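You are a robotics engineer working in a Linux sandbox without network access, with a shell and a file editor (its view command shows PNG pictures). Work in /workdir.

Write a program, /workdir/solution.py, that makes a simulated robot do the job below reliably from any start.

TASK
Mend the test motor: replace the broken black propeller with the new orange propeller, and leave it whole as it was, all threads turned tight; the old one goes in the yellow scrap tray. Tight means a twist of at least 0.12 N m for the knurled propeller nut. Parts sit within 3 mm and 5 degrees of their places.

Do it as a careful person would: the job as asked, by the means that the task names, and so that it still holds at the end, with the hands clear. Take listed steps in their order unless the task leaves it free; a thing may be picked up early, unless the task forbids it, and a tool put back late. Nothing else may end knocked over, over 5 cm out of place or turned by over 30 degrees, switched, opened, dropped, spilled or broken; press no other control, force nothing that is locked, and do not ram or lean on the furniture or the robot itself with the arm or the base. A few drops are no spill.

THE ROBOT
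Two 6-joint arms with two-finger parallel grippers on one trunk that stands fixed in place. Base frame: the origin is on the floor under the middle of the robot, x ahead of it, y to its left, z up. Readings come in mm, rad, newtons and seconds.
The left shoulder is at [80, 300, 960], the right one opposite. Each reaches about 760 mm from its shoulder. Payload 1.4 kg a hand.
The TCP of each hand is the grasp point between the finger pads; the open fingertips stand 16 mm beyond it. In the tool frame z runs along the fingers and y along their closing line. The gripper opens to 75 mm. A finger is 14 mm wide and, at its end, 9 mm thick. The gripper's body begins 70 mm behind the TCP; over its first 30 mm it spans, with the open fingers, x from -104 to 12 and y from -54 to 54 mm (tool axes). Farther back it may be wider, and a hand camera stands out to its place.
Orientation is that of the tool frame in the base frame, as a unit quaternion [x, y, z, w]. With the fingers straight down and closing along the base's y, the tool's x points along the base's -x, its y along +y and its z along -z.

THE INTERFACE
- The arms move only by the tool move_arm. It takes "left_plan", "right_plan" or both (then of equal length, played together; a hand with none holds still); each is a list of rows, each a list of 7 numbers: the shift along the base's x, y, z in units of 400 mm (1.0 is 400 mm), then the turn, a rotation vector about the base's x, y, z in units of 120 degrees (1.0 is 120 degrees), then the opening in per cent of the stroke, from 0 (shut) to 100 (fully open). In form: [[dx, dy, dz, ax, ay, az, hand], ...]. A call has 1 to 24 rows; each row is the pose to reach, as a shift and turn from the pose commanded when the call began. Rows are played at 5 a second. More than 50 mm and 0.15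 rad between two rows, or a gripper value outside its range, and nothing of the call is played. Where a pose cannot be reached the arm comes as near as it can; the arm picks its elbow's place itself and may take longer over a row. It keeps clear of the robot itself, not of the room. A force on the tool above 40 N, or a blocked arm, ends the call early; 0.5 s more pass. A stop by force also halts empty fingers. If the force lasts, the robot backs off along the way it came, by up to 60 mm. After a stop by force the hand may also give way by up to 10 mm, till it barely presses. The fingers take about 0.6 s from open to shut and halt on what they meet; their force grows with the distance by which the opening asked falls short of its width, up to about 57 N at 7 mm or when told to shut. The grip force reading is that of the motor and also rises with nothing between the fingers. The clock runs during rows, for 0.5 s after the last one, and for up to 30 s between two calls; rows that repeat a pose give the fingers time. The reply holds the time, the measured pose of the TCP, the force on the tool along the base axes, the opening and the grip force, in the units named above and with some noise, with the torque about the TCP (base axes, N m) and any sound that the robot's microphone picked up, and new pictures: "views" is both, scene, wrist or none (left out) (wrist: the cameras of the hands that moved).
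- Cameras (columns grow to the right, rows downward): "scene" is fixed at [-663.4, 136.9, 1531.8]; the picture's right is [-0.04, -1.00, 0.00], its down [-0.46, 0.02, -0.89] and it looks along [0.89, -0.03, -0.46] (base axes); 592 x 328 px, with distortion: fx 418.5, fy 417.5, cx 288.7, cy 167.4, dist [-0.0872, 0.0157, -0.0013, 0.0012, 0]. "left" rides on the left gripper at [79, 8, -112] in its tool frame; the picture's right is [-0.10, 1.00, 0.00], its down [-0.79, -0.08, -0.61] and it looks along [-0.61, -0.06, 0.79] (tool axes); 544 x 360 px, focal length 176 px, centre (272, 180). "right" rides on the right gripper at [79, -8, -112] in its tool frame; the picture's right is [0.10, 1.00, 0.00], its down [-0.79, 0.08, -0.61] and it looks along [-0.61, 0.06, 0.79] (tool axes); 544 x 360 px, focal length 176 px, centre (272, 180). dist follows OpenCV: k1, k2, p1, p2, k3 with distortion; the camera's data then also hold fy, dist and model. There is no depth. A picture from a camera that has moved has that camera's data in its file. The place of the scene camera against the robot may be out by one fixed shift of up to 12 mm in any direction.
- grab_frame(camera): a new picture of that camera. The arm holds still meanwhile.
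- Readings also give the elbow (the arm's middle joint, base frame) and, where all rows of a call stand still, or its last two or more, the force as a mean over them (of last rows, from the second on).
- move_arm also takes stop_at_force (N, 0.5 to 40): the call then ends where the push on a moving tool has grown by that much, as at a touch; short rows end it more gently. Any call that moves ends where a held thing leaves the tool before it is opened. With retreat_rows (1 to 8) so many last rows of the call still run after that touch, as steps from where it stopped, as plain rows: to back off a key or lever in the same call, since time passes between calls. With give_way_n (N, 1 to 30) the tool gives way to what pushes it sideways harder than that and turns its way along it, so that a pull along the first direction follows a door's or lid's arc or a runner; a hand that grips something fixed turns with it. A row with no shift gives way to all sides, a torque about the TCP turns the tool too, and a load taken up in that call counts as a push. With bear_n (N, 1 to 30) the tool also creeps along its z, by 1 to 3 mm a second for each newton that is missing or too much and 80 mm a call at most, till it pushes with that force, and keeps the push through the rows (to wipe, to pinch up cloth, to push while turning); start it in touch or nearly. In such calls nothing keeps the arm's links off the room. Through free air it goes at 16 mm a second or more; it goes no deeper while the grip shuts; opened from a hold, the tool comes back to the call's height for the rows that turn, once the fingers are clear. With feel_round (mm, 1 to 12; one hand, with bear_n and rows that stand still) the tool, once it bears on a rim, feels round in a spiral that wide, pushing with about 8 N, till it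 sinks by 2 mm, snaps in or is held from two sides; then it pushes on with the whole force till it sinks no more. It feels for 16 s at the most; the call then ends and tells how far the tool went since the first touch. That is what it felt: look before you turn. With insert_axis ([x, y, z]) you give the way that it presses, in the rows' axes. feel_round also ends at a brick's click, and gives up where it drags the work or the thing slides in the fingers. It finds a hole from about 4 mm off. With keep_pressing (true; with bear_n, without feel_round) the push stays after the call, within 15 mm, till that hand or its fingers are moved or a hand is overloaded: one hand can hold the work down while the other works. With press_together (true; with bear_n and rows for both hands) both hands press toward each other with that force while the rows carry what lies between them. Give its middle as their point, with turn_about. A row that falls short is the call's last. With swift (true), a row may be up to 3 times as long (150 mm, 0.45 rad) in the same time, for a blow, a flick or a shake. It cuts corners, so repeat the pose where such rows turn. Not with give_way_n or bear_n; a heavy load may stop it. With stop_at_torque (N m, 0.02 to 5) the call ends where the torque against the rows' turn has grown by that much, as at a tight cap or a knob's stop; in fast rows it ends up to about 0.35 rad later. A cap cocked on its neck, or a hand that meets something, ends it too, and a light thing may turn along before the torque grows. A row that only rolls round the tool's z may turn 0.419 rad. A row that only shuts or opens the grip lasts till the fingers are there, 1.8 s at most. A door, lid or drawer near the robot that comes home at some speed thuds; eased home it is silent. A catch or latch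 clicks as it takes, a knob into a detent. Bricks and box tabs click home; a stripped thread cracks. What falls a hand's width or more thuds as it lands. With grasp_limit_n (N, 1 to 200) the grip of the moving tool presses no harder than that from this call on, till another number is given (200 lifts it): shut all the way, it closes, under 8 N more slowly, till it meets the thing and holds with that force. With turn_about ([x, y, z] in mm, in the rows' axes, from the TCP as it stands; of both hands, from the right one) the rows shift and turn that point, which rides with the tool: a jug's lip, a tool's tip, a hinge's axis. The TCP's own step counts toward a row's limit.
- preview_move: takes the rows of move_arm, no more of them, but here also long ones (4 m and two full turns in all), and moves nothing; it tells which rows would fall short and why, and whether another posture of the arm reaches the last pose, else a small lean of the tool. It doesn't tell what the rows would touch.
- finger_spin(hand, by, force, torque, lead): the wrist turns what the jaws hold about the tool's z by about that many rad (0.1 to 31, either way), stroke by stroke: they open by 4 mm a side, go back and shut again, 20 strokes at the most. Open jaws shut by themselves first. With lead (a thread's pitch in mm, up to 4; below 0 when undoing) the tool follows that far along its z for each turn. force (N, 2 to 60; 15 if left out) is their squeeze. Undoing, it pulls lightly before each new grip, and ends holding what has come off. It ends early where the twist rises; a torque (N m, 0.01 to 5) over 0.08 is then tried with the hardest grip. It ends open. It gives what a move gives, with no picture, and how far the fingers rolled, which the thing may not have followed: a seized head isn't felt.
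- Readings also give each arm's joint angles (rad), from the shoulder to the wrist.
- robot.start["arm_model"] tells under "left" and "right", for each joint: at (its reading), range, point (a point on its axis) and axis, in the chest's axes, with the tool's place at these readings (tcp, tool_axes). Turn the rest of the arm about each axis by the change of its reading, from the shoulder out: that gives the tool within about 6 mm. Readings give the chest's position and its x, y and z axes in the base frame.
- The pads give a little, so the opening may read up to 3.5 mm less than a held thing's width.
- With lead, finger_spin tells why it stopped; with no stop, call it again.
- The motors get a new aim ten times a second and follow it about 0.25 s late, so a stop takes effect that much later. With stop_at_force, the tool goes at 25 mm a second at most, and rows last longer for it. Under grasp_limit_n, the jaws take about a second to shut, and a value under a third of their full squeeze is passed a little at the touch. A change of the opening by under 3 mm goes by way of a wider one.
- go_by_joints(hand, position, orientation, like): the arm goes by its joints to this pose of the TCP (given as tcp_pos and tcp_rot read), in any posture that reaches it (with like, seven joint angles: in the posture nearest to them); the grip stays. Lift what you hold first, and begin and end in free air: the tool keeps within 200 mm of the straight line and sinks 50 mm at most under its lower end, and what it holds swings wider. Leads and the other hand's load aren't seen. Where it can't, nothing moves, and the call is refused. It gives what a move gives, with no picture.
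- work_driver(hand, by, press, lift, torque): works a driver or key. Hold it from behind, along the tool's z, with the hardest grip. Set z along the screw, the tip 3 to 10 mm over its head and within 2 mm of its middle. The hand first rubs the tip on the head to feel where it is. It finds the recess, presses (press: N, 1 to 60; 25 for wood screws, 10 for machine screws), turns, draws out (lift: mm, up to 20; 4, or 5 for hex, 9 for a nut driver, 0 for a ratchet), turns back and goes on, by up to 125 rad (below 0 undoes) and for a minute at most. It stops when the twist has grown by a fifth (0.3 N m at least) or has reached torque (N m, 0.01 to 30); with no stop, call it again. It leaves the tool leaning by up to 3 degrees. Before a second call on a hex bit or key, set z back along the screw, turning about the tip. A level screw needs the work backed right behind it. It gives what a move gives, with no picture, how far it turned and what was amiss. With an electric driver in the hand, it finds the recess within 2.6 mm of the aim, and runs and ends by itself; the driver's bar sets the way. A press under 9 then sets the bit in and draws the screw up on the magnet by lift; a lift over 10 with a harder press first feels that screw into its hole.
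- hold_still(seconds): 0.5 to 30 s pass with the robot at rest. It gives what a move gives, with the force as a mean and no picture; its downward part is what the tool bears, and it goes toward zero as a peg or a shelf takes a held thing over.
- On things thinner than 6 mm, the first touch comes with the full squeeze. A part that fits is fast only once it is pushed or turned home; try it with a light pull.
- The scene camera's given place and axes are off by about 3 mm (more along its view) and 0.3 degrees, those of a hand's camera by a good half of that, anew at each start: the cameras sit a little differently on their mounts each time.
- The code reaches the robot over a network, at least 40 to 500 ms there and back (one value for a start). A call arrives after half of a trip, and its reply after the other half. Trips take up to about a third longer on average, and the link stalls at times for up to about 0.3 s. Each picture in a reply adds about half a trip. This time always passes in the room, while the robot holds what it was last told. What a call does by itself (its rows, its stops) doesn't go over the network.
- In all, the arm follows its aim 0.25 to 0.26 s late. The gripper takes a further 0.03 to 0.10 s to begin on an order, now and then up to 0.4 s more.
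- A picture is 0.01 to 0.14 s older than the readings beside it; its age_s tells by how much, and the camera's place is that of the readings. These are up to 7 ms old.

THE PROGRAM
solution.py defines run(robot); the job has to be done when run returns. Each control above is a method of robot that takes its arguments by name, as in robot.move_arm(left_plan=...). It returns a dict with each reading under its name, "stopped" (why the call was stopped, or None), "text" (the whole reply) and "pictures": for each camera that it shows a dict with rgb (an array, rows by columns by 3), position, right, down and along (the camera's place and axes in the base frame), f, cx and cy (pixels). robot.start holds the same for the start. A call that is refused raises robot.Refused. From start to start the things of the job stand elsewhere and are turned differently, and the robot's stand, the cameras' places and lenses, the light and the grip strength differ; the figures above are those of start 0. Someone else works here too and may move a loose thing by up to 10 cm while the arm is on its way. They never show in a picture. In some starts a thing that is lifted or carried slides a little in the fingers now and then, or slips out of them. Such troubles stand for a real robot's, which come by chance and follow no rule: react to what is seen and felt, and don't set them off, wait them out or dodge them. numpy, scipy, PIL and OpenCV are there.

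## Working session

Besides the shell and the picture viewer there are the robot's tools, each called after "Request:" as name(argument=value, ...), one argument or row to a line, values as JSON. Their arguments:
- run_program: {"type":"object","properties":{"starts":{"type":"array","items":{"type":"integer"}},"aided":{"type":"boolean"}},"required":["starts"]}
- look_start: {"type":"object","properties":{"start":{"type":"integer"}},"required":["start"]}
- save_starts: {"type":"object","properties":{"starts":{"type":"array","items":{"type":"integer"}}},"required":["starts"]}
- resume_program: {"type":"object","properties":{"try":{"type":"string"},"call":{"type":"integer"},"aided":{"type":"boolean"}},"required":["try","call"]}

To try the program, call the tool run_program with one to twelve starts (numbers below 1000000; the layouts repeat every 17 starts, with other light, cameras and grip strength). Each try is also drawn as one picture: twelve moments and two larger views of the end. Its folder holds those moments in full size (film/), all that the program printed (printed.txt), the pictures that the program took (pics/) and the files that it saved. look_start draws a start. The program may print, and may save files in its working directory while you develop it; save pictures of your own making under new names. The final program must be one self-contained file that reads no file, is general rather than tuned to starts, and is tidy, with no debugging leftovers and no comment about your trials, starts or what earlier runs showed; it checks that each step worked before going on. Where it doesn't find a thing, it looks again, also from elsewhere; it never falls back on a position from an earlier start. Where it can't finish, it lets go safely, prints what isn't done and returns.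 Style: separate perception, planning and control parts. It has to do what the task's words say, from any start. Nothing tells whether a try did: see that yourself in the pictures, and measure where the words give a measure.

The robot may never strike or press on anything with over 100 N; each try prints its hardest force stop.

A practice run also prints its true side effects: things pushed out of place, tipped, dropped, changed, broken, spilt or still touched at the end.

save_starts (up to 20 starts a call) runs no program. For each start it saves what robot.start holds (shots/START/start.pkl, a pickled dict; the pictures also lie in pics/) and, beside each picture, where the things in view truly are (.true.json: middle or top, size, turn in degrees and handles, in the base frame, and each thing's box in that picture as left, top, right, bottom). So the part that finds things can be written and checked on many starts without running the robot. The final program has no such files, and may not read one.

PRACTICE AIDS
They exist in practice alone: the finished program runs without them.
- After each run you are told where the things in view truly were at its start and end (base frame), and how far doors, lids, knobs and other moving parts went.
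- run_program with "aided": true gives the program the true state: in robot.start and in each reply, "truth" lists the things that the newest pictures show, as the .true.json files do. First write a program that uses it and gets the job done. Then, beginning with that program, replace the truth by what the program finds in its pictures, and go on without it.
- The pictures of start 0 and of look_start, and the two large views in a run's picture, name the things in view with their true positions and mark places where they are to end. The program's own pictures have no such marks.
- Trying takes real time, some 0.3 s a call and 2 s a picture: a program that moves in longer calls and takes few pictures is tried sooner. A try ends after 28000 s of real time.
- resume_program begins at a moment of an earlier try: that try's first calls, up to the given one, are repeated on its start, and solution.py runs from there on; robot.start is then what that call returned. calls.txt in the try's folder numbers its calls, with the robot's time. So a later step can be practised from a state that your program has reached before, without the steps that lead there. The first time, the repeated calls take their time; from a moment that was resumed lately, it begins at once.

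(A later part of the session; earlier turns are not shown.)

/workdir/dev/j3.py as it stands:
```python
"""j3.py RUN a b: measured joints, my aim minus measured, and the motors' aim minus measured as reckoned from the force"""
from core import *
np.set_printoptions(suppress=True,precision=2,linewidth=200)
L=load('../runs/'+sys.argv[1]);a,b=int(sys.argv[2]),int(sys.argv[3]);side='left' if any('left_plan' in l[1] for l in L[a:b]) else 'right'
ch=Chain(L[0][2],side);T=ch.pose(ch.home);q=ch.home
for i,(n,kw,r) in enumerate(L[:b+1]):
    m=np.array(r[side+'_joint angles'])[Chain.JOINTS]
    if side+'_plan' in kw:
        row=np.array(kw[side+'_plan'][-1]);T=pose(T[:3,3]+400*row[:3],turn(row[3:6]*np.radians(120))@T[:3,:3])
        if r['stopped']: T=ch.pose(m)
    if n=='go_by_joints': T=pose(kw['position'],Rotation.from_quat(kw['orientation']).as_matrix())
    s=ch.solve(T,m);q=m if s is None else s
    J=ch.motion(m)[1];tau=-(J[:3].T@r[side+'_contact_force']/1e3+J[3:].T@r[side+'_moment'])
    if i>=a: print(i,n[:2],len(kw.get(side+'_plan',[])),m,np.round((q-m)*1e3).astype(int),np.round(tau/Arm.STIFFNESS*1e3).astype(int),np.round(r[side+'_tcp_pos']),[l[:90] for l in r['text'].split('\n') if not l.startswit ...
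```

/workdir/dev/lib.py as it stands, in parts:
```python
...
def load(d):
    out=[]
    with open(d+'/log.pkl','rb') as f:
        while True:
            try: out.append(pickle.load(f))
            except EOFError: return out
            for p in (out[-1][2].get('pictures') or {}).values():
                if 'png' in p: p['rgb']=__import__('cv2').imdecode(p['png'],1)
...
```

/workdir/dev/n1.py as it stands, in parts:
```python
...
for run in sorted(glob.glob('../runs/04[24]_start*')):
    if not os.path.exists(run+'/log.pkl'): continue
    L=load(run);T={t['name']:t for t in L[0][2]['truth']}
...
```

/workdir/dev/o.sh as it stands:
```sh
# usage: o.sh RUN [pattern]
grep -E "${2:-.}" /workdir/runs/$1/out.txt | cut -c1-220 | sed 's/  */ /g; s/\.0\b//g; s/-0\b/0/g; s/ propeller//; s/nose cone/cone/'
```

Request:
run_program(
  starts=[29,120,32,34,37,42,43,44,45,46,47,48],
  aided=true,
)

```text
start 29: the program ran to its end; ended at 1637 s after 712 calls; force stops 0; side effects: none; picture: runs/045_start29/film.png
truly, at the start (base frame, mm): orange propeller middle [491.0, 88.0, 771.0], turned -19.0 degrees; red nose cone middle [361.0, 134.0, 871.0], turned -45.0 degrees; broken black propeller middle [354.0, 141.0, 843.0], turned -45.0 degrees; scrap tray top [247.0, 318.0, 744.0], turned -45.0 degrees; propeller leaflet middle [536.0, 402.0, 873.0], turned -43.0 degrees; yellow scrap tray middle [247.0, 318.0, 755.0], turned -45.0 degrees; propeller holder middle [491.0, 88.0, 759.0], turned -19.0 degrees; plywood deck middle [633.0, -173.0, 781.0], turned -45.0 degrees; blue radio battery middle [732.0, -322.0, 752.0], turned -40.0 degrees; yellow servo middle [633.0, 11.0, 763.0], turned -48.0 degrees; white servo horn middle [696.0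, 67.0, 757.0], turned -45.0 degrees; grey receiver middle [781.0, -272.0, 752.0], turned -49.0 degrees; green servo middle [675.0, -32.0, 763.0], turned -43.0 degrees; red servo middle [718.0, -74.0, 763.0], turned -41.0 degrees
truly, at the end (base frame, mm): orange propeller middle [361.0, 134.0, 843.0], turned -51.0 degrees; red nose cone middle [361.0, 134.0, 871.0], turned -44.0 degrees; broken black propeller middle [263.0, 333.0, 749.0], turned 44.0 degrees; scrap tray top [247.0, 318.0, 744.0], turned -45.0 degrees; yellow scrap tray middle [247.0, 318.0, 755.0], turned -45.0 degrees; propeller leaflet middle [555.0, 424.0, 873.0], turned -42.0 degrees; plywood deck middle [633.0, -173.0, 781.0], turned -45.0 degrees; propeller holder middle [491.0, 89.0, 759.0], turned -19.0 degrees; blue radio battery middle [732.0, -322.0, 752.0], turned -40.0 degrees; green servo middle [675.0, -32.0, 763.0], turned -43.0 degrees; grey receiver middle [781.0, -272.0, 752.0], turned -49.0 degrees; yellow servo middle [633.0, 11.0, 763.0], turned -48.0 degrees; red servo middle [718.0, -74.0, 763.0], turned -41.0 degrees

start 120: the program ran to its end; ended at 1240 s after 604 calls; force stops 0; side effects: none; picture: runs/045_start120/film.png
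truly, at the start (base frame, mm): orange propeller middle [588.0, -147.0, 771.0], turned -104.0 degrees; red nose cone middle [450.0, -60.0, 871.0], turned -90.0 degrees; broken black propeller middle [450.0, -50.0, 843.0], turned -90.0 degrees; scrap tray top [500.0, 150.0, 744.0], turned -90.0 degrees; yellow servo middle [555.0, -340.0, 763.0], turned -93.0 degrees; plywood deck middle [425.0, -470.0, 781.0], turned -90.0 degrees; green servo middle [555.0, -400.0, 763.0], turned -88.0 degrees; yellow scrap tray middle [500.0, 150.0, 755.0], turned -90.0 degrees; red servo middle [555.0, -460.0, 763.0], turned -86.0 degrees; white servo horn middle [640.0, -345.0, 757.0], turned -90.0 degrees; propeller holder middle [588.0, -147.0, 759.0], turned -104.0 degrees; white servo horn middle [640.0, -400.0, 757.0], turned -90.0 degrees; horn holder middle [640.0, -400.0, 748.0], turned -90.0 degrees; white servo horn middle [640.0, -455.0, 757.0], turned -90.0 degrees; black clamp strap middle [595.0, -560.0, 747.0], turned -87.0 degrees; blue radio battery middle [390.0, -645.0, 752.0], turned -85.0 degrees
truly, at the end (base frame, mm): orange propeller middle [450.0, -60.0, 843.0], turned -89.0 degrees; red nose cone middle [450.0, -60.0, 871.0], turned -6.0 degrees; broken black propeller middle [483.0, 140.0, 749.0], turned -175.0 degrees; scrap tray top [500.0, 150.0, 744.0], turned -90.0 degrees; yellow scrap tray middle [500.0, 150.0, 755.0], turned -90.0 degrees; plywood deck middle [425.0, -470.0, 781.0], turned -90.0 degrees; yellow servo middle [555.0, -340.0, 763.0], turned -93.0 degrees; green servo middle [555.0, -400.0, 763.0], turned -88.0 degrees; red servo middle [555.0, -460.0, 763.0], turned -86.0 degrees; propeller holder middle [589.0, -147.0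, 759.0], turned -104.0 degrees; white servo horn middle [640.0, -345.0, 757.0], turned -90.0 degrees; white servo horn middle [640.0, -400.0, 757.0], turned -90.0 degrees; horn holder middle [640.0, -400.0, 748.0], turned -90.0 degrees; white servo horn middle [640.0, -455.0, 757.0], turned -90.0 degrees; blue radio battery middle [390.0, -645.0, 752.0], turned -85.0 degrees; grey receiver middle [460.0, -645.0, 752.0], turned -94.0 degrees

start 32: the program ran to its end; ended at 1197 s after 584 calls; force stops 0; side effects: none; picture: runs/045_start32/film.png
truly, at the start (base frame, mm): orange propeller middle [439.0, -284.0, 771.0], turned -93.0 degrees; red nose cone middle [400.0, -160.0, 871.0], turned -90.0 degrees; broken black propeller middle [400.0, -150.0, 843.0], turned -90.0 degrees; scrap tray top [450.0, 50.0, 744.0], turned -90.0 degrees; propeller holder middle [439.0, -284.0, 759.0], turned -93.0 degrees; yellow servo middle [505.0, -440.0, 763.0], turned -93.0 degrees; green servo middle [505.0, -500.0, 763.0], turned -88.0 degrees; yellow scrap tray middle [450.0, 50.0, 755.0], turned -90.0 degrees; plywood deck middle [375.0, -570.0, 781.0], turned -90.0 degrees; red servo middle [505.0, -560.0, 763.0], turned -86.0 degrees; horn holder middle [590.0, -500.0, 748.0], turned -90.0 degrees; white servo horn middle [590.0, -555.0, 757.0], turned -90.0 degrees; propeller leaflet middle [707.0, -92.0, 873.0], turned -90.0 degrees; black clamp strap middle [545.0, -660.0, 747.0], turned -87.0 degrees; radio deck leaflet middle [734.0, -570.0, 873.0], turned -90.0 degrees
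truly, at the end (base frame, mm): orange propeller middle [399.0, -160.0, 843.0], turned -90.0 degrees; red nose cone middle [400.0, -160.0, 871.0], turned -92.0 degrees; broken black propeller middle [429.0, 48.0, 749.0], turned -178.0 degrees; scrap tray top [450.0, 50.0, 744.0], turned -90.0 degrees; propeller holder middle [439.0, -283.0, 759.0], turned -93.0 degrees; yellow servo middle [505.0, -440.0, 763.0], turned -93.0 degrees; yellow scrap tray middle [450.0, 50.0, 755.0], turned -90.0 degrees; green servo middle [505.0, -500.0, 763.0], turned -88.0 degrees; plywood deck middle [375.0, -570.0, 781.0], turned -90.0 degrees; white servo horn middle [590.0, -445.0, 757.0], turned -90.0 degrees; red servo middle [505.0, -560.0, 763.0], turned -86.0 degrees; horn holder middle [590.0, -500.0, 748.0], turned -90.0 degrees; white servo horn middle [590.0, -555.0, 757.0], turned -90.0 degrees; propeller leaflet middle [707.0, -92.0, 873.0], turned -90.0 degrees

start 34: the program ran to its end; ended at 1082 s after 564 calls; force stops 0; side effects: none; picture: runs/045_start34/film.png
truly, at the start (base frame, mm): orange propeller middle [584.0, 179.0, 771.0], turned -38.0 degrees; red nose cone middle [396.0, 170.0, 871.0], turned -45.0 degrees; broken black propeller middle [389.0, 176.0, 843.0], turned -45.0 degrees; yellow scrap tray middle [283.0, 354.0, 755.0], turned -45.0 degrees; propeller leaflet middle [584.0, 440.0, 873.0], turned -48.0 degrees; propeller holder middle [584.0, 179.0, 759.0], turned -38.0 degrees; plywood deck middle [668.0, -138.0, 781.0], turned -45.0 degrees; yellow servo middle [668.0, 46.0, 763.0], turned -48.0 degrees; blue radio battery middle [767.0, -286.0, 752.0], turned -40.0 degrees; white servo horn middle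 [732.0, 103.0, 757.0], turned -45.0 degrees
truly, at the end (base frame, mm): orange propeller middle [396.0, 170.0, 843.0], turned -45.0 degrees; red nose cone middle [396.0, 170.0, 871.0], turned -25.0 degrees; broken black propeller middle [282.0, 353.0, 749.0], turned 44.0 degrees; yellow scrap tray middle [283.0, 354.0, 755.0], turned -45.0 degrees; propeller leaflet middle [584.0, 440.0, 873.0], turned -48.0 degrees; propeller holder middle [584.0, 178.0, 759.0], turned -38.0 degrees; plywood deck middle [668.0, -138.0, 781.0], turned -45.0 degrees; blue radio battery middle [767.0, -286.0, 752.0], turned -40.0 degrees

start 37: the program ran to its end; ended at 1060 s after 515 calls; force stops 0; side effects: none; picture: runs/045_start37/film.png
truly, at the start (base frame, mm): orange propeller middle [584.0, -156.0, 771.0], turned -68.0 degrees; red nose cone middle [450.0, -160.0, 871.0], turned -90.0 degrees; broken black propeller middle [450.0, -150.0, 843.0], turned -90.0 degrees; scrap tray top [500.0, 50.0, 744.0], turned -90.0 degrees; yellow servo middle [555.0, -440.0, 763.0], turned -93.0 degrees; propeller holder middle [584.0, -156.0, 759.0], turned -68.0 degrees; green servo middle [555.0, -500.0, 763.0], turned -88.0 degrees; plywood deck middle [425.0, -570.0, 781.0], turned -90.0 degrees; yellow scrap tray middle [500.0, 50.0, 755.0], turned -90.0 degrees; red servo middle [555.0, -560.0, 763.0], turned -86.0 degrees; horn holder middle [640.0, -500.0, 748.0], turned -90.0 degrees; white servo horn middle [640.0, -555.0, 757.0], turned -90.0 degrees; propeller leaflet middle [777.0, -97.0, 873.0], turned -88.0 degrees; black clamp strap middle [595.0, -660.0, 747.0], turned -87.0 degrees
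truly, at the end (base frame, mm): orange propeller middle [450.0, -160.0, 843.0], turned 90.0 degrees; red nose cone middle [450.0, -160.0, 871.0], turned -175.0 degrees; broken black propeller middle [479.0, 47.0, 749.0], turned -179.0 degrees; scrap tray top [500.0, 50.0, 744.0], turned -90.0 degrees; yellow scrap tray middle [500.0, 50.0, 755.0], turned -90.0 degrees; yellow servo middle [555.0, -440.0, 763.0], turned -93.0 degrees; plywood deck middle [425.0, -570.0, 781.0], turned -90.0 degrees; green servo middle [555.0, -500.0, 763.0], turned -88.0 degrees; propeller holder middle [583.0, -156.0, 759.0], turned -68.0 degrees; white servo horn middle [640.0, -445.0, 757.0], turned -90.0 degrees; red servo middle [555.0, -560.0, 763.0], turned -86.0 degrees; white servo horn middle [640.0, -500.0, 757.0], turned -90.0 degrees; horn holder middle [640.0, -500.0, 748.0], turned -90.0 degrees

start 42: the program ran to its end; ended at 1092 s after 547 calls; force stops 0; side effects: prop broken was dropped, not set down; picture: runs/045_start42/film.png
truly, at the start (base frame, mm): orange propeller middle [501.0, -16.0, 771.0], turned -102.0 degrees; red nose cone middle [400.0, -60.0, 871.0], turned -90.0 degrees; broken black propeller middle [400.0, -50.0, 843.0], turned -90.0 degrees; scrap tray top [450.0, 150.0, 744.0], turned -90.0 degrees; yellow servo middle [505.0, -340.0, 763.0], turned -93.0 degrees; green servo middle [505.0, -400.0, 763.0], turned -88.0 degrees; plywood deck middle [375.0, -470.0, 781.0], turned -90.0 degrees; yellow scrap tray middle [450.0, 150.0, 755.0], turned -90.0 degrees; red servo middle [505.0, -460.0, 763.0], turned -86.0 degrees; white servo horn middle [590.0, -345.0, 757.0], turned -90.0 degrees; white servo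 horn middle [590.0, -400.0, 757.0], turned -90.0 degrees; horn holder middle [590.0, -400.0, 748.0], turned -90.0 degrees; white servo horn middle [590.0, -455.0, 757.0], turned -90.0 degrees; propeller holder middle [501.0, -16.0, 759.0], turned -102.0 degrees; black clamp strap middle [545.0, -560.0, 747.0], turned -87.0 degrees; grey receiver middle [410.0, -645.0, 752.0], turned -94.0 degrees
truly, at the end (base frame, mm): orange propeller middle [400.0, -60.0, 843.0], turned -90.0 degrees; red nose cone middle [400.0, -60.0, 871.0], turned -90.0 degrees; broken black propeller middle [426.0, 142.0, 749.0], turned -179.0 degrees; scrap tray top [450.0, 150.0, 744.0], turned -90.0 degrees; yellow scrap tray middle [450.0, 150.0, 755.0], turned -90.0 degrees; yellow servo middle [505.0, -340.0, 763.0], turned -93.0 degrees; plywood deck middle [375.0, -470.0, 781.0], turned -90.0 degrees; green servo middle [505.0, -400.0, 763.0], turned -88.0 degrees; red servo middle [505.0, -460.0, 763.0], turned -86.0 degrees; white servo horn middle [590.0, -345.0, 757.0], turned -90.0 degrees; white servo horn middle [590.0, -400.0, 757.0], turned -90.0 degrees; horn holder middle [590.0, -400.0, 748.0], turned -90.0 degrees; white servo horn middle [590.0, -455.0, 757.0], turned -90.0 degrees; propeller holder middle [501.0, -17.0, 759.0], turned -102.0 degrees; black clamp strap middle [545.0, -560.0, 747.0], turned -87.0 degrees; blue radio battery middle [340.0, -645.0, 752.0], turned -85.0 degrees

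start 43: the program ran to its end; ended at 867 s after 343 calls; force stops 0; side effects: none; picture: runs/045_start43/film.png
truly, at the start (base frame, mm): orange propeller middle [553.0, -89.0, 771.0], turned -112.0 degrees; red nose cone middle [400.0, 40.0, 871.0], turned -90.0 degrees; broken black propeller middle [400.0, 50.0, 843.0], turned -90.0 degrees; scrap tray top [450.0, 250.0, 744.0], turned -90.0 degrees; plywood deck middle [375.0, -370.0, 781.0], turned -90.0 degrees; yellow scrap tray middle [450.0, 250.0, 755.0], turned -90.0 degrees; green servo middle [505.0, -300.0, 763.0], turned -88.0 degrees; red servo middle [505.0, -360.0, 763.0], turned -86.0 degrees; yellow servo middle [505.0, -240.0, 763.0], turned -93.0 degrees; white servo horn middle [590.0, -300.0, 757.0], turned -90.0 degrees; white servo horn middle [590.0, -355.0, 757.0], turned -90.0 degrees; white servo horn middle [590.0, -245.0, 757.0], turned -90.0 degrees; horn holder middle [590.0, -300.0, 748.0], turned -90.0 degrees; black clamp strap middle [545.0, -460.0, 747.0], turned -87.0 degrees; grey receiver middle [410.0, -545.0, 752.0], turned -94.0 degrees; blue radio battery middle [340.0, -545.0, 752.0], turned -85.0 degrees
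truly, at the end (base frame, mm): orange propeller middle [334.0, -119.0, 745.0], turned 108.0 degrees; knurled propeller nut middle [312.0, 37.0, 746.0], turned -52.0 degrees; red nose cone middle [443.0, 144.0, 761.0], turned 13.0 degrees; broken black propeller middle [451.0, 251.0, 749.0], turned -1.0 degrees; scrap tray top [450.0, 250.0, 744.0], turned -90.0 degrees; yellow servo middle [505.0, -240.0, 763.0], turned -93.0 degrees; plywood deck middle [375.0, -370.0, 781.0], turned -90.0 degrees; propeller holder middle [549.0, -87.0, 759.0], turned -112.0 degrees; green servo middle [505.0, -300.0, 763.0], turned -88.0 degrees; red servo middle [505.0, -360.0, 763.0], turned -86.0 degrees; white servo horn middle [590.0, -300.0, 757.0], turned -90.0 degrees; white servo horn middle [590.0, -245.0, 757.0], turned -90.0 degrees; white servo horn middle [590.0, -355.0, 757.0], turned -90.0 degrees; horn holder middle [590.0, -300.0, 748.0], turned -90.0 degrees; black clamp strap middle [545.0, -460.0, 747.0], turned -87.0 degrees; grey receiver middle [410.0, -545.0, 752.0], turned -94.0 degrees

start 44: the program ran to its end; ended at 804 s after 276 calls; force stops 0; side effects: none; picture: runs/045_start44/film.png
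truly, at the start (base frame, mm): orange propeller middle [479.0, -93.0, 771.0], turned -95.0 degrees; red nose cone middle [400.0, -60.0, 871.0], turned -90.0 degrees; broken black propeller middle [400.0, -50.0, 843.0], turned -90.0 degrees; scrap tray top [450.0, 150.0, 744.0], turned -90.0 degrees; yellow servo middle [505.0, -340.0, 763.0], turned -93.0 degrees; green servo middle [505.0, -400.0, 763.0], turned -88.0 degrees; yellow scrap tray middle [450.0, 150.0, 755.0], turned -90.0 degrees; plywood deck middle [375.0, -470.0, 781.0], turned -90.0 degrees; red servo middle [505.0, -460.0, 763.0], turned -86.0 degrees; white servo horn middle [590.0, -345.0, 757.0], turned -90.0 degrees; horn holder middle [590.0, -400.0, 748.0], turned -90.0 degrees; propeller holder middle [479.0, -93.0, 759.0], turned -95.0 degrees; black clamp strap middle [545.0, -560.0, 747.0], turned -87.0 degrees; grey receiver middle [410.0, -645.0, 752.0], turned -94.0 degrees; radio deck leaflet middle [734.0, -470.0, 873.0], turned -90.0 degrees; propeller leaflet middle [713.0, 20.0, 873.0], turned -91.0 degrees
truly, at the end (base frame, mm): orange propeller middle [433.0, -96.0, 756.0], turned -148.0 degrees; knurled propeller nut middle [445.0, -244.0, 746.0], turned 146.0 degrees; red nose cone middle [396.0, -211.0, 761.0], turned -151.0 degrees; broken black propeller middle [429.0, 150.0, 749.0], turned -179.0 degrees; scrap tray top [450.0, 148.0, 744.0], turned -90.0 degrees; yellow scrap tray middle [450.0, 148.0, 755.0], turned -90.0 degrees; yellow servo middle [505.0, -340.0, 763.0], turned -93.0 degrees; plywood deck middle [375.0, -470.0, 781.0], turned -90.0 degrees; green servo middle [505.0, -400.0, 763.0], turned -88.0 degrees; red servo middle [505.0, -460.0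, 763.0], turned -86.0 degrees; white servo horn middle [590.0, -345.0, 757.0], turned -90.0 degrees; propeller holder middle [479.0, -93.0, 759.0], turned -95.0 degrees; white servo horn middle [590.0, -400.0, 757.0], turned -90.0 degrees; horn holder middle [590.0, -400.0, 748.0], turned -90.0 degrees; black clamp strap middle [545.0, -560.0, 747.0], turned -87.0 degrees; blue radio battery middle [340.0, -645.0, 752.0], turned -85.0 degrees

start 45: the program ran to its end; ended at 1256 s after 624 calls; force stops 0; side effects: none; picture: runs/045_start45/film.png
truly, at the start (base frame, mm): orange propeller middle [609.0, -56.0, 771.0], turned -107.0 degrees; red nose cone middle [450.0, -60.0, 871.0], turned -90.0 degrees; broken black propeller middle [450.0, -50.0, 843.0], turned -90.0 degrees; scrap tray top [500.0, 150.0, 744.0], turned -90.0 degrees; yellow servo middle [555.0, -340.0, 763.0], turned -93.0 degrees; plywood deck middle [425.0, -470.0, 781.0], turned -90.0 degrees; green servo middle [555.0, -400.0, 763.0], turned -88.0 degrees; yellow scrap tray middle [500.0, 150.0, 755.0], turned -90.0 degrees; red servo middle [555.0, -460.0, 763.0], turned -86.0 degrees; white servo horn middle [640.0, -345.0, 757.0], turned -90.0 degrees; white servo horn middle [640.0, -400.0, 757.0], turned -90.0 degrees; horn holder middle [640.0, -400.0, 748.0], turned -90.0 degrees; propeller holder middle [609.0, -56.0, 759.0], turned -107.0 degrees; black clamp strap middle [595.0, -560.0, 747.0], turned -87.0 degrees; blue radio battery middle [390.0, -645.0, 752.0], turned -85.0 degrees; grey receiver middle [460.0, -645.0, 752.0], turned -94.0 degrees
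truly, at the end (base frame, mm): orange propeller middle [449.0, -60.0, 843.0], turned -90.0 degrees; knurled propeller nut middle [450.0, -60.0, 855.0], turned 161.0 degrees; red nose cone middle [391.0, -229.0, 755.0], turned 8.0 degrees; broken black propeller middle [482.0, 145.0, 749.0], turned -178.0 degrees; scrap tray top [500.0, 150.0, 744.0], turned -90.0 degrees; yellow scrap tray middle [500.0, 150.0, 755.0], turned -90.0 degrees; plywood deck middle [425.0, -470.0, 781.0], turned -90.0 degrees; yellow servo middle [555.0, -340.0, 763.0], turned -93.0 degrees; green servo middle [555.0, -400.0, 763.0], turned -88.0 degrees; red servo middle [555.0, -460.0, 763.0], turned -86.0 degrees; white servo horn middle [640.0, -345.0, 757.0], turned -90.0 degrees; white servo horn middle [640.0, -400.0, 757.0], turned -90.0 degrees; horn holder middle [640.0, -400.0, 748.0], turned -90.0 degrees; white servo horn middle [640.0, -455.0, 757.0], turned -90.0 degrees; blue radio battery middle [390.0, -645.0, 752.0], turned -85.0 degrees; grey receiver middle [460.0, -645.0, 752.0], turned -94.0 degrees

start 46: the program ran to its end; ended at 1259 s after 575 calls; force stops 0; side effects: none; picture: runs/045_start46/film.png
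truly, at the start (base frame, mm): orange propeller middle [491.0, 88.0, 771.0], turned -19.0 degrees; red nose cone middle [361.0, 134.0, 871.0], turned -45.0 degrees; broken black propeller middle [354.0, 141.0, 843.0], turned -45.0 degrees; scrap tray top [247.0, 318.0, 744.0], turned -45.0 degrees; propeller leaflet middle [536.0, 402.0, 873.0], turned -43.0 degrees; yellow scrap tray middle [247.0, 318.0, 755.0], turned -45.0 degrees; propeller holder middle [491.0, 88.0, 759.0], turned -19.0 degrees; plywood deck middle [633.0, -173.0, 781.0], turned -45.0 degrees; blue radio battery middle [732.0, -322.0, 752.0], turned -40.0 degrees; yellow servo middle [633.0, 11.0, 763.0], turned -48.0 degrees; white servo horn middle [696.0, 67.0, 757.0], turned -45.0 degrees; grey receiver middle [781.0, -272.0, 752.0], turned -49.0 degrees; green servo middle [675.0, -32.0, 763.0], turned -43.0 degrees; red servo middle [718.0, -74.0, 763.0], turned -41.0 degrees
truly, at the end (base frame, mm): orange propeller middle [360.0, 135.0, 843.0], turned -45.0 degrees; red nose cone middle [361.0, 134.0, 871.0], turned -48.0 degrees; broken black propeller middle [261.0, 333.0, 749.0], turned 45.0 degrees; scrap tray top [248.0, 318.0, 744.0], turned -45.0 degrees; yellow scrap tray middle [248.0, 318.0, 755.0], turned -45.0 degrees; propeller leaflet middle [536.0, 402.0, 873.0], turned -43.0 degrees; plywood deck middle [633.0, -173.0, 781.0], turned -45.0 degrees; propeller holder middle [491.0, 88.0, 759.0], turned -19.0 degrees; blue radio battery middle [732.0, -322.0, 752.0], turned -40.0 degrees; green servo middle [675.0, -32.0, 763.0], turned -43.0 degrees; grey receiver middle [781.0, -272.0, 752.0], turned -49.0 degrees; yellow servo middle [633.0, 11.0, 763.0],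 turned -48.0 degrees; red servo middle [718.0, -74.0, 763.0], turned -41.0 degrees

start 47: the program ran to its end; ended at 1315 s after 674 calls; force stops 0; side effects: none; picture: runs/045_start47/film.png
truly, at the start (base frame, mm): orange propeller middle [479.0, -183.0, 771.0], turned -81.0 degrees; red nose cone middle [450.0, -60.0, 871.0], turned -90.0 degrees; broken black propeller middle [450.0, -50.0, 843.0], turned -90.0 degrees; scrap tray top [500.0, 150.0, 744.0], turned -90.0 degrees; propeller holder middle [479.0, -183.0, 759.0], turned -81.0 degrees; yellow servo middle [555.0, -340.0, 763.0], turned -93.0 degrees; plywood deck middle [425.0, -470.0, 781.0], turned -90.0 degrees; green servo middle [555.0, -400.0, 763.0], turned -88.0 degrees; yellow scrap tray middle [500.0, 150.0, 755.0], turned -90.0 degrees; red servo middle [555.0, -460.0, 763.0], turned -86.0 degrees; white servo horn middle [640.0, -345.0, 757.0], turned -90.0 degrees; white servo horn middle [640.0, -400.0, 757.0], turned -90.0 degrees; horn holder middle [640.0, -400.0, 748.0], turned -90.0 degrees; white servo horn middle [640.0, -455.0, 757.0], turned -90.0 degrees; black clamp strap middle [595.0, -560.0, 747.0], turned -87.0 degrees; blue radio battery middle [390.0, -645.0, 752.0], turned -85.0 degrees
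truly, at the end (base frame, mm): orange propeller middle [450.0, -60.0, 843.0], turned 91.0 degrees; red nose cone middle [450.0, -60.0, 871.0], turned -28.0 degrees; broken black propeller middle [483.0, 144.0, 749.0], turned 179.0 degrees; scrap tray top [500.0, 150.0, 744.0], turned -90.0 degrees; yellow scrap tray middle [500.0, 150.0, 755.0], turned -90.0 degrees; propeller holder middle [479.0, -183.0, 759.0], turned -81.0 degrees; plywood deck middle [425.0, -470.0, 781.0], turned -90.0 degrees; yellow servo middle [555.0, -340.0, 763.0], turned -93.0 degrees; green servo middle [555.0, -400.0, 763.0], turned -88.0 degrees; red servo middle [555.0, -460.0, 763.0], turned -86.0 degrees; white servo horn middle [640.0, -345.0, 757.0], turned -90.0 degrees; white servo horn middle [640.0, -400.0, 757.0], turned -90.0 degrees; horn holder middle [640.0, -400.0, 748.0], turned -90.0 degrees; white servo horn middle [640.0, -455.0, 757.0], turned -90.0 degrees; blue radio battery middle [390.0, -645.0, 752.0], turned -85.0 degrees; grey receiver middle [460.0, -645.0, 752.0], turned -94.0 degrees

start 48: the program ran to its end; ended at 1177 s after 562 calls; force stops 0; side effects: none; picture: runs/045_start48/film.png
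truly, at the start (base frame, mm): orange propeller middle [634.0, -79.0, 771.0], turned -85.0 degrees; red nose cone middle [450.0, -60.0, 871.0], turned -90.0 degrees; broken black propeller middle [450.0, -50.0, 843.0], turned -90.0 degrees; scrap tray top [500.0, 150.0, 744.0], turned -90.0 degrees; yellow servo middle [555.0, -340.0, 763.0], turned -93.0 degrees; plywood deck middle [425.0, -470.0, 781.0], turned -90.0 degrees; green servo middle [555.0, -400.0, 763.0], turned -88.0 degrees; yellow scrap tray middle [500.0, 150.0, 755.0], turned -90.0 degrees; red servo middle [555.0, -460.0, 763.0], turned -86.0 degrees; white servo horn middle [640.0, -345.0, 757.0], turned -90.0 degrees; white servo horn middle [640.0, -400.0, 757.0], turned -90.0 degrees; horn holder middle [640.0, -400.0, 748.0], turned -90.0 degrees; white servo horn middle [640.0, -455.0, 757.0], turned -90.0 degrees; propeller holder middle [634.0, -79.0, 759.0], turned -85.0 degrees; black clamp strap middle [595.0, -560.0, 747.0], turned -87.0 degrees; blue radio battery middle [390.0, -645.0, 752.0], turned -85.0 degrees
truly, at the end (base frame, mm): orange propeller middle [450.0, -60.0, 843.0], turned 91.0 degrees; red nose cone middle [450.0, -60.0, 871.0], turned -4.0 degrees; broken black propeller middle [481.0, 144.0, 749.0], turned 177.0 degrees; scrap tray top [500.0, 150.0, 744.0], turned -90.0 degrees; yellow scrap tray middle [500.0, 150.0, 755.0], turned -90.0 degrees; plywood deck middle [425.0, -470.0, 781.0], turned -90.0 degrees; yellow servo middle [555.0, -340.0, 763.0], turned -93.0 degrees; green servo middle [555.0, -400.0, 763.0], turned -88.0 degrees; red servo middle [555.0, -460.0, 763.0], turned -86.0 degrees; white servo horn middle [640.0, -345.0, 757.0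], turned -90.0 degrees; white servo horn middle [640.0, -400.0, 757.0], turned -90.0 degrees; horn holder middle [640.0, -400.0, 748.0], turned -90.0 degrees; white servo horn middle [640.0, -455.0, 757.0], turned -90.0 degrees; blue radio battery middle [390.0, -645.0, 752.0], turned -85.0 degrees; propeller holder middle [634.0, -79.0, 759.0], turned -85.0 degrees; grey receiver middle [460.0, -645.0, 752.0], turned -94.0 degrees
```

```bash
cd /workdir; for s in 43 44 45; do echo "=== $s"; sh dev/o.sh 045_start$s "." | grep -v "screw\|no stand" | awk '/DROP|Mishap/{f=1} f' | cut -c1-150 | tail -48; done
```

```text
=== 43
Mishap: the hand has run into something.
 296 798 sees orange [-72.4 -150.6 1.4] y-71 t0.8 TRUE [-72 -150 0.5] y108 t0
 299 801 sees orange [-72.7 -150.7 1.2] y-71 t1 TRUE [-72 -150 0.5] y108 t0
 302 807 took orange [-69.5 -155.3 23.3] y108 t3.1 askew op 16.9
Mishap: a part does not come off.
 310 818 sees orange [-67.9 -153.4 4] y-71 t1.1 TRUE [-67 -153 0.5] y109 t0
 313 822 sees orange [-68 -153.2 2.7] y-71 t1.3 TRUE [-67 -153 0.5] y109 t0
 322 835 took orange [-65.6 -158 28.7] y108 t5.7 askew op 17
Mishap: a part does not come off.
Mishap: the hand has run into something.
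Mishap: the hand has run into something.
Mishap: the hand has run into something.
 336 859 FAILED
Mishap: a move was refused (row 6 steps farther than a row can; nothing moved).
 341 867 END
=== 44
 227 560 DROP orange [70.8 -31.9 119.3] y86 t2.3
Mishap: slip.
 239 588 FOUND orange [34 -37.6 11.1] y33 t17.2 TRUE [33 -36 10.5] y-148 t16 1 2 views 0.84
 239 588 shove orange None
Mishap: the orange cannot be got hold of.
 246 631 FOUND orange [34.1 -37.4 10.1] y33 t17.8 TRUE [33 -36 10.5] y-148 t16 1 2 views 0.86
 246 631 shove orange None
Mishap: the orange cannot be got hold of.
 253 670 FOUND orange [34.2 -37.8 11] y32 t18.4 TRUE [33 -36 10.5] y-148 t16 1 2 views 0.85
 253 670 shove orange None
Mishap: the orange cannot be got hold of.
 260 708 FOUND orange [34.1 -37.7 11] y32 t17.9 TRUE [33 -36 10.5] y-148 t16 1 2 views 0.86
 260 708 shove orange None
Mishap: the orange cannot be got hold of.
 267 749 FOUND orange [33.8 -37.3 10.1] y32 t14.8 TRUE [33 -36 10.5] y-148 t16 1 2 views 0.86
 267 749 shove orange None
Mishap: the orange cannot be got hold of.
 267 749 FAILED
 274 793 FOUND orange [34.3 -37.7 11.3] y33 t18.1 TRUE [33 -36 10.5] y-148 t16 1 2 views 0.84
 276 804 END
=== 45
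 280 606 push 93 -> [0.6 0 99.8] y90 t0.2 [2.1, 1.9, 5.9]
 284 612 seated orange TRUE [-1 0 97.5] y-90 t0
 284 612 STEP 5 put the nut on and tighten it
 290 628 sees nut [-40.4 -135.6 0] y-14 t0.1 TRUE [-40 -136 0] y-49 t0
 293 632 sees nut [-40.4 -136 0] y-14 t0.2 TRUE [-40 -136 0] y-49 t0
 300 642 took nut [-41.1 -135.7 18.6] y92 t0.4 square op 22.2
 302 646 DROP nut [-39.7 -136.1 38.4] y-88 t0.1
Mishap: slip.
 315 672 FOUND nut [-39.6 -136 0.3] y-2 t1 TRUE [-40 -135 0] y-50 t0 1 2 views 0.76
 320 690 sees nut [-39.8 -135.8 0.3] y-2 t1 TRUE [-40 -135 0] y-50 t0
 323 694 sees nut [-39.6 -136 0.3] y-2 t0.9 TRUE [-40 -135 0] y-50 t0
 329 703 took nut [-38.8 -136.5 20.2] y92 t0.8 square op 22.1
 332 708 hold [-1 0 20.4] d [1.6 0 0.1 0 0 0] at [-39.2 -136.8 44.7] y-88 t0.1 TRUE [-39 -136 45] y-51 t0
 337 724 hold [-1 0.2 20.4] d [0 0.1 0 0 0 0] at [0.4 -2.9 145.6] y124 t0.6 TRUE [-1 -3 145] y161 t1
 339 726 hold [0.9 0.2 20.4] d [0 0 0 0 0 0] at [0.3 0.2 134.1] y124 t0.2 TRUE [0 0 134] y162 t1
 340 728 aimed [0 0 132] [0.3 0.3 130.5] y124 t0.2
 341 730 push 121 -> [0 0.2 124] y124 t0.2 [0.4, 0.9, 0.7]
 342 733 push 114 -> [0.1 0.5 117.3] y124 t0.1 [0, 0.3, 0.5]
 345 736 NOT SEATED nut TRUE [0 0 115] y161 t0
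 522 1073 seated nut TRUE [0 0 109] y161 t0
 522 1073 STEP 6 put the cone back
 528 1087 sees cone [13.3 -255.6 23.1] y-113 t108 TRUE [-13 -244 -6] y63 t109
 531 1091 sees cone [12.6 -256.4 23.2] y-113 t107.9 TRUE [-13 -244 -6] y63 t109
 534 1096 took cone [0.6 -251 29.7] y157 t26.4 askew op 32.7
 537 1101 hold [-9.5 0.3 12.3] d [0.2 0.2 0.3 0.2 0.2 0] at [4.7 -252.7 65.2] y-113 t108.1 TRUE [-22 -241 36] y61 t108
 537 1101 spot cone [-47.1 -191.3 22.2] y-166 t108.9
 541 1119 hold [-8.7 0.4 12.5] d [0.1 0.4 0.8 0.7 0 0] at [-48.4 -186.5 54.8] y-166 t109.5 TRUE [-58 -162 25] y7 t113
 553 1138 FOUND cone [-55 -189.5 24.7] y-167 t105.4 TRUE [-59 -169 -6] y8 t109 1 2 views 1.00
 558 1155 sees cone [-56.8 -190 24.6] y-167 t105.5 TRUE [-59 -169 -6] y8 t109
 561 1159 sees cone [-56.5 -189.3 24.5] y-167 t105.7 TRUE [-59 -169 -6] y8 t109
Mishap: the hand has run into something.
 569 1171 sees cone [-57 -188.1 24.4] y-167 t105.8 TRUE [-59 -169 -6] y8 t109
 572 1175 sees cone [-56.4 -189.3 24.3] y-167 t105.9 TRUE [-59 -169 -6] y8 t109
Mishap: the hand has run into something.
 580 1187 sees cone [-56.7 -189 24.2] y-167 t106 TRUE [-59 -169 -6] y8 t109
 583 1190 sees cone [-57.1 -189.6 24] y-167 t106.2 TRUE [-59 -169 -6] y8 t109
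Mishap: the hand has run into something.
 591 1203 sees cone [-57 -188.9 24] y-167 t106.4 TRUE [-59 -169 -6] y8 t109
 594 1206 sees cone [-56.8 -189.1 23.8] y-167 t106.6 TRUE [-59 -169 -6] y8 t109
Mishap: the hand has run into something.
 602 1219 sees cone [-57 -188.6 23.7] y-167 t106.6 TRUE [-59 -169 -6] y8 t109
 605 1222 sees cone [-56.7 -190 23.6] y-167 t106.8 TRUE [-59 -169 -6] y8 t109
Mishap: the hand has run into something.
 613 1235 sees cone [-56.9 -188.8 23.6] y-167 t107 TRUE [-59 -169 -6] y8 t109
 616 1238 sees cone [-56.9 -189.3 23.4] y-167 t107.1 TRUE [-59 -169 -6] y8 t109
Mishap: the hand has run into something.
 619 1243 FAILED
 624 1256 END
```

```bash
cd /workdir; sh dev/o.sh 045_start43 "." | grep -v "screw\|no stand" | awk '/DROP|Mishap/{f=1} f' | cut -c1-140 | head -34; cd dev; python j3.py 045_start43 286 326 | cut -c1-130; python j3.py 045_start45 559 566 | cut -c1-130
```

```text
Mishap: the hand has run into something.
 296 798 sees orange [-72.4 -150.6 1.4] y-71 t0.8 TRUE [-72 -150 0.5] y108 t0
 299 801 sees orange [-72.7 -150.7 1.2] y-71 t1 TRUE [-72 -150 0.5] y108 t0
 302 807 took orange [-69.5 -155.3 23.3] y108 t3.1 askew op 16.9
Mishap: a part does not come off.
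 310 818 sees orange [-67.9 -153.4 4] y-71 t1.1 TRUE [-67 -153 0.5] y109 t0
 313 822 sees orange [-68 -153.2 2.7] y-71 t1.3 TRUE [-67 -153 0.5] y109 t0
 322 835 took orange [-65.6 -158 28.7] y108 t5.7 askew op 17
Mishap: a part does not come off.
Mishap: the hand has run into something.
Mishap: the hand has run into something.
Mishap: the hand has run into something.
 336 859 FAILED
Mishap: a move was refused (row 6 steps farther than a row can; nothing moved).
 341 867 END
286 mo 2 [ 0.87  1.23  0.62  1.41  1.21 -0.45] [ -9  21 -24  18   7 -13] [ -8 -13 -15 -93  11 -11] [322. -71. 806.] []
287 mo 1 [ 0.87  1.23  0.62  1.41  1.21 -0.45] [ -9  21 -24  18   7 -13] [  -7  -13  -16 -106   11  -14] [323. -71. 806.] []
288 mo 8 [ 0.86  0.92  0.69  1.46  1.2  -0.45] [ -6 -12  -2   8  -7  -8] [  3  -1   1  18 -12   9] [324. -72. 932.] []
289 mo 6 [ 1.03  0.98  0.61  1.32  1.56 -0.21] [  5 -10  19 -10   4   7] [-2 11 12 69  3  3] [ 325. -123.  921.] []
290 mo 8 [ 1.03  1.15  0.61  1.26  1.56 -0.21] [-14  70 -15   7  -5   1] [   2   -8  -14 -114   -5    4] [ 323. -125.  835.] []
291 mo 2 [ 1.04  1.12  0.6   1.26  1.56 -0.21] [-11  30  19  -6   0   0] [  2   8  15 131   0   5] [ 322. -132.  855.] []
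292 mo 11 [ 1.05  0.93  0.73  1.21  1.57 -0.21] [-13  38   7   2  -1   1] [ -1  -2  -5 -38   2   0] [ 318. -133.  911.] []
293 go 0 [ 1.05  0.93  0.74  1.2   1.57 -0.21] [-1  0 -2  2  0  2] [-4  3  3 19 12 -3] [ 319. -133.  911.] []
294 mo 8 [ 1.02  1.21  0.59  1.26  1.56 -0.21] [-7 22 -8  7 -2 -2] [ -2  -5 -11 -93   9  -5] [ 323. -119.  813.] []
295 mo 2 [ 1.02  1.22  0.59  1.26  1.56 -0.21] [-5 10 -3  7 -2 -2] [ -1   5   1 -17  -5   2] [ 323. -118.  808.] []
296 mo 1 [ 1.02  1.22  0.59  1.26  1.56 -0.21] [-5 10 -5  7 -2 -2] [  0   7   2 -22  -2   1] [ 323. -118.  808.] []
297 mo 3 [ 1.03  1.26  0.62  1.19  1.56 -0.21] [  6  10  10 -19   7   0] [  2  -9 -11 -68  -1  -4] [ 322. -121.  779.] []
298 mo 2 [ 1.03  1.26  0.62  1.19  1.56 -0.21] [  6  10  10 -19   7   0] [ -4   0  -7 -77  15  -8] [ 322. -121.  779.] []
299 mo 1 [ 1.03  1.26  0.62  1.19  1.56 -0.21] [  6  10  10 -19   7   0] [ -2  -4  -9 -78   7  -1] [ 322. -121.  779.] []
300 mo 6 [ 1.03  1.28  0.66  1.13  1.56 -0.21] [  3   7   5  -9   2 -10] [ 2 11 12 71 -7  3] [ 322. -124.  763.] []
301 mo 2 [ 1.03  1.28  0.66  1.13  1.56 -0.21] [  0  -3  -1 -13   3  -3] [  3 -11 -13 -82  -5  -3] [ 324. -124.  764.] []
302 mo 2 [ 1.03  1.28  0.64  1.13  1.57 -0.21] [ 0 -5 20 -9  1 -3] [  6   3   6  55 -16   8] [ 328. -128.  767.] []
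303 mo 11 [ 1.03  1.28  0.61  1.14  1.57 -0.21] [  0 -33 -40  63   1  -5] [-5 -2  3 44 15 -2] [ 329. -131.  774.] []
304 mo 2 [ 1.03  1.29  0.61  1.12  1.57 -0.21] [ -1 -18  -1  19   0   1] [  1  24   8 -50  -6   4] [ 329. -133.  766.] []
305 mo 2 [ 1.03  1.29  0.62  1.1   1.57 -0.21] [ -1 -18 -12  38   0  -1] [ 1 29 20 61  5  6] [ 330. -135.  763.] []
306 mo 11 [ 1.03  1.29  0.62  1.11  1.57 -0.21] [  0 -51 -91 117   0   4] [ -3  -9  -8 -36   8  -3] [ 330. -132.  765.] []
307 go 0 [ 1.03  1.29  0.62  1.12  1.57 -0.21] [ 0 -2  4 -3  0  0] [ 4 11 14 99 -9 11] [ 330. -133.  766.] []
308 mo 6 [ 1.02  1.14  0.74  1.16  1.56 -0.21] [ -3 -15  -7   6  -4   2] [  3  10  16 107 -12   7] [ 323. -119.  812.] []
309 mo 2 [ 1.02  1.14  0.74  1.16  1.56 -0.21] [ -3 -15  -7   6  -4   2] [ -2  10  16 112   8   2] [ 323. -119.  812.] []
310 mo 1 [ 1.02  1.14  0.74  1.16  1.56 -0.21] [ -3 -15  -7   6  -4   2] [-2 13 15 91  2  5] [ 323. -119.  812.] []
311 mo 3 [ 1.02  1.18  0.73  1.08  1.56 -0.21] [-3 20 -5 -9 -3 -7] [ -8  -6 -11 -87  20 -10] [ 332. -128.  791.] []
312 mo 2 [ 1.02  1.19  0.73  1.08  1.56 -0.21] [-3 15 -5 -9 -3 -7] [ -3 -10 -14 -91  11  -6] [ 331. -127.  788.] []
313 mo 1 [ 1.02  1.19  0.73  1.08  1.56 -0.21] [-3 15 -5 -9 -3 -7] [  -1   -9  -15 -105    4   -9] [ 332. -127.  788.] []
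314 mo 7 [ 1.03  1.21  0.78  1.03  1.56 -0.21] [ 3 11 -5  3 -2 -7] [   3  -11  -21 -151   -7   -4] [ 326. -127.  764.] []
315 mo 2 [ 1.03  1.21  0.75  1.05  1.57 -0.21] [-2  1  7 -3  1  2] [ -5  -3  -3 -19  14  -5] [ 329. -127.  771.] []
316 mo 2 [ 1.02  1.21  0.76  1.04  1.56 -0.22] [  1   0  18 -16   0  -5] [ -4  -3  -6 -44   8  -3] [ 330. -128.  770.] []
317 mo 2 [ 1.02  1.21  0.76  1.03  1.57 -0.21] [  1   0  20 -14   5   3] [ -4 -12 -15 -99  12  -4] [ 330. -128.  769.] []
318 mo 2 [ 1.02  1.21  0.78  1.02  1.57 -0.21] [ 1  0  2 -3  5 -2] [ -1   9   3 -19   5   3] [ 328. -125.  763.] []
319 mo 2 [ 1.02  1.21  0.78  1.02  1.57 -0.21] [  1   1 -13  14   6   0] [-4 -3  2 37 10 -3] [ 328. -125.  764.] []
320 mo 2 [ 1.02  1.21  0.78  1.03  1.57 -0.21] [  1  -1 -10   4   3   2] [   2  -11  -20 -140   -3   -7] [ 328. -123.  765.] []
321 mo 2 [ 1.03  1.21  0.76  1.03  1.57 -0.21] [ 0  1 -1 -6 -3 -4] [  9  -7 -12 -87 -22  -2] [ 329. -127.  768.] []
322 mo 2 [ 1.03  1.21  0.74  1.04  1.57 -0.22] [  0   0  19 -11  -1  -3] [ 1  0  2 16 -1 -2] [ 332. -131.  773.] []
323 mo 11 [ 1.02  1.21  0.71  1.08  1.57 -0.22] [  1 -33 -19  34  -1  -1] [  5  -7  -8 -48 -14   3] [ 332. -130.  782.] []
324 mo 2 [ 1.02  1.22  0.71  1.06  1.57 -0.22] [  1 -10   3  11   1  -3] [   4  -10  -15 -112   -8    0] [ 333. -132.  777.] []
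325 mo 2 [ 1.02  1.22  0.72  1.05  1.57 -0.22] [  1 -10  -3  28   1  -3] [  3  -1  -5 -42  -8   0] [ 334. -134.  775.] []
326 mo 11 [ 1.03  1.22  0.7   1.08  1.57 -0.22] [  0 -56 -59  93   1  -1] [ 1 -9 -3 18 -5  6] [ 332. -132.  780.] []
559 mo 2 [ 0.62  0.71  1.89  0.72  2.16 -1.14] [-18  32   9 -23   8  -5] [ -4  10   5 -10 -21   0] [ 391. -219.  797.] ['the right
560 mo 2 [ 0.62  0.71  1.89  0.72  2.16 -1.14] [-18  32   9 -23   8  -5] [ -1   6  -2 -39 -16  -4] [ 391. -219.  797.] ['the right
561 mo 1 [ 0.62  0.71  1.89  0.72  2.16 -1.14] [-18  32   9 -23   8  -5] [ -8   5   2 -17   3   2] [ 390. -219.  797.] ['the right
562 mo 7 [ 0.62  0.71  1.91  0.68  2.16 -1.16] [-23  80  -1 -29   8   2] [ -4  17  -3 -88 -55  -2] [ 393. -218.  792.] ['the right
563 mo 2 [ 0.62  0.71  1.91  0.67  2.16 -1.15] [-26  92 -10 -46   3  11] [   2   12  -13 -130  -53  -11] [ 393. -218.  791.] ['the
564 mo 2 [ 0.62  0.71  1.91  0.68  2.16 -1.15] [ -7  16  -1 -18   2   3] [ -3   3  -2 -27  -4  -1] [ 392. -218.  794.] ['the right
565 mo 11 [ 0.64  0.64  1.86  0.82  2.16 -1.12] [  5 -21  -6   8  -6   7] [  2  -5  -5 -10   8  -5] [ 390. -210.  827.] ['the righ
566 go 0 [ 0.64  0.64  1.86  0.82  2.16 -1.12] [ 1 -1  0  0  1  0] [ 0 -1  1  4  5 -1] [ 390. -211.  827.] []
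```

```bash
cd /workdir/dev; python - <<'E'
from core import *
import glob,os,collections,re
for run in sorted(glob.glob('../runs/04[245]_start*')):
    if not os.path.exists(run+'/log.pkl'): continue
    L=load(run);C=collections.OrderedDict()
    for i,(n,kw,r) in enumerate(L):
        for l in r.get('text','').split('\n'):
            if l and i and not l.startswith(('left','right','chest','t:','picture','truth','heard','stopped','views')): C.setdefault(re.sub(r'[\d.]+','#',l)[:150],[]).append(i)
    for k,v in C.items(): print(run[8:],k,v[:4],len(v))
E
sh o.sh 045_start43 "." | grep -v "screw\|no stand" | awk '$1>200 && $1<295' | cut -c1-150
```

```text
042_start17 head pan, tilt: [#, #] [1, 2, 3, 4] 1257
042_start17 stops so far: # [412, 413, 414, 415] 846
042_start23 head pan, tilt: [#, #] [1, 2, 3, 4] 540
044_start40 head pan, tilt: [#, #] [1, 2, 3, 4] 627
045_start29 the left forearm leant on something, up to # N [281, 284, 287, 288] 10
045_start45 the right forearm leant on something, up to # N [559, 560, 561, 562] 42
 230 654 FOUND orange [157.3 -133.6 14.4] y67 t3.7 TRUE [153 -129 25.5] y-112 t0 11 6 views 0.97
 232 668 FOUND nut [-87.4 -2.7 -1.7] y1 t1.2 TRUE [-88 -3 0] y-52 t0 13 4 views 1.00
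 236 678 sees black [0 0 98] y90 t0 TRUE [0 10 97.5] y-90 t0
 239 681 sees black [0 0 98] y90 t0 TRUE [0 10 97.5] y-90 t0
 242 687 took black [0.2 0.7 116.4] y90 t0.2 square op 17.1
 245 693 hold [-1.2 0.5 18.6] d [0.4 0.5 0.2 0.1 2 0.1] at [-1.4 0.4 144.5] y90 t1.8 TRUE [-1 10 144.5] y-90 t0
 249 702 hold [0.7 0.2 18.1] d [0.4 0.3 0.6 0.1 1.1 0.3] at [58.2 205.5 86.2] y-179 t0.1 TRUE [47 207 86.5] y1 t3
 249 702 sees scrap tray [51.5 208.3 0.3] y-1 t1.4 
 251 705 hold [0.9 0.1 18.4] d [0.1 0.1 0.3 0 0.9 0] at [62.7 208.8 50.7] y179 t1.9 TRUE [52 210 50.5] y-1 t4
 251 705 sees scrap tray [51.4 208.8 0.1] y-1 t1.5 
 257 717 sees scrap tray [51.7 209.1 0.4] y-1 t1.8 
 257 717 sees black [61.4 209.8 4.8] y179 t0.3 TRUE [51 211 3.5] y-1 t0
 257 717 STEP 4 fit the new
 262 733 sees orange [154.6 -128.8 25.1] y67 t3.1 TRUE [153 -129 25.5] y-112 t0
 265 738 sees orange [153 -129.2 27.5] y67 t2.8 TRUE [153 -129 25.5] y-112 t0
 268 741 sees orange [152.7 -128.7 27] y67 t2.9 TRUE [153 -129 25.5] y-112 t0
 271 748 took orange [129.3 -169.7 38.2] y-113 t24.4 askew op 18.8
 274 753 hold [-46.9 0.1 12.1] d [0.4 0.5 -1.7 0.2 0.5 -1.8] at [144.8 -122.5 63.8] y65 t2.2 TRUE [142 -123 66.5] y-113 t3
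 274 753 spot orange [-76 -148 0] y-75 t0
 279 769 hold [-46.9 0.4 12.5] d [0.1 0.1 0.4 0.2 0.2 0.6] at [-68.3 -146 34.5] y-74 t0.1 TRUE [-66 -145 36.5] y107 t5
 287 781 sees orange [-72.7 -148.7 1.2] y-71 t0.5 TRUE [-72 -150 0.5] y108 t0
```

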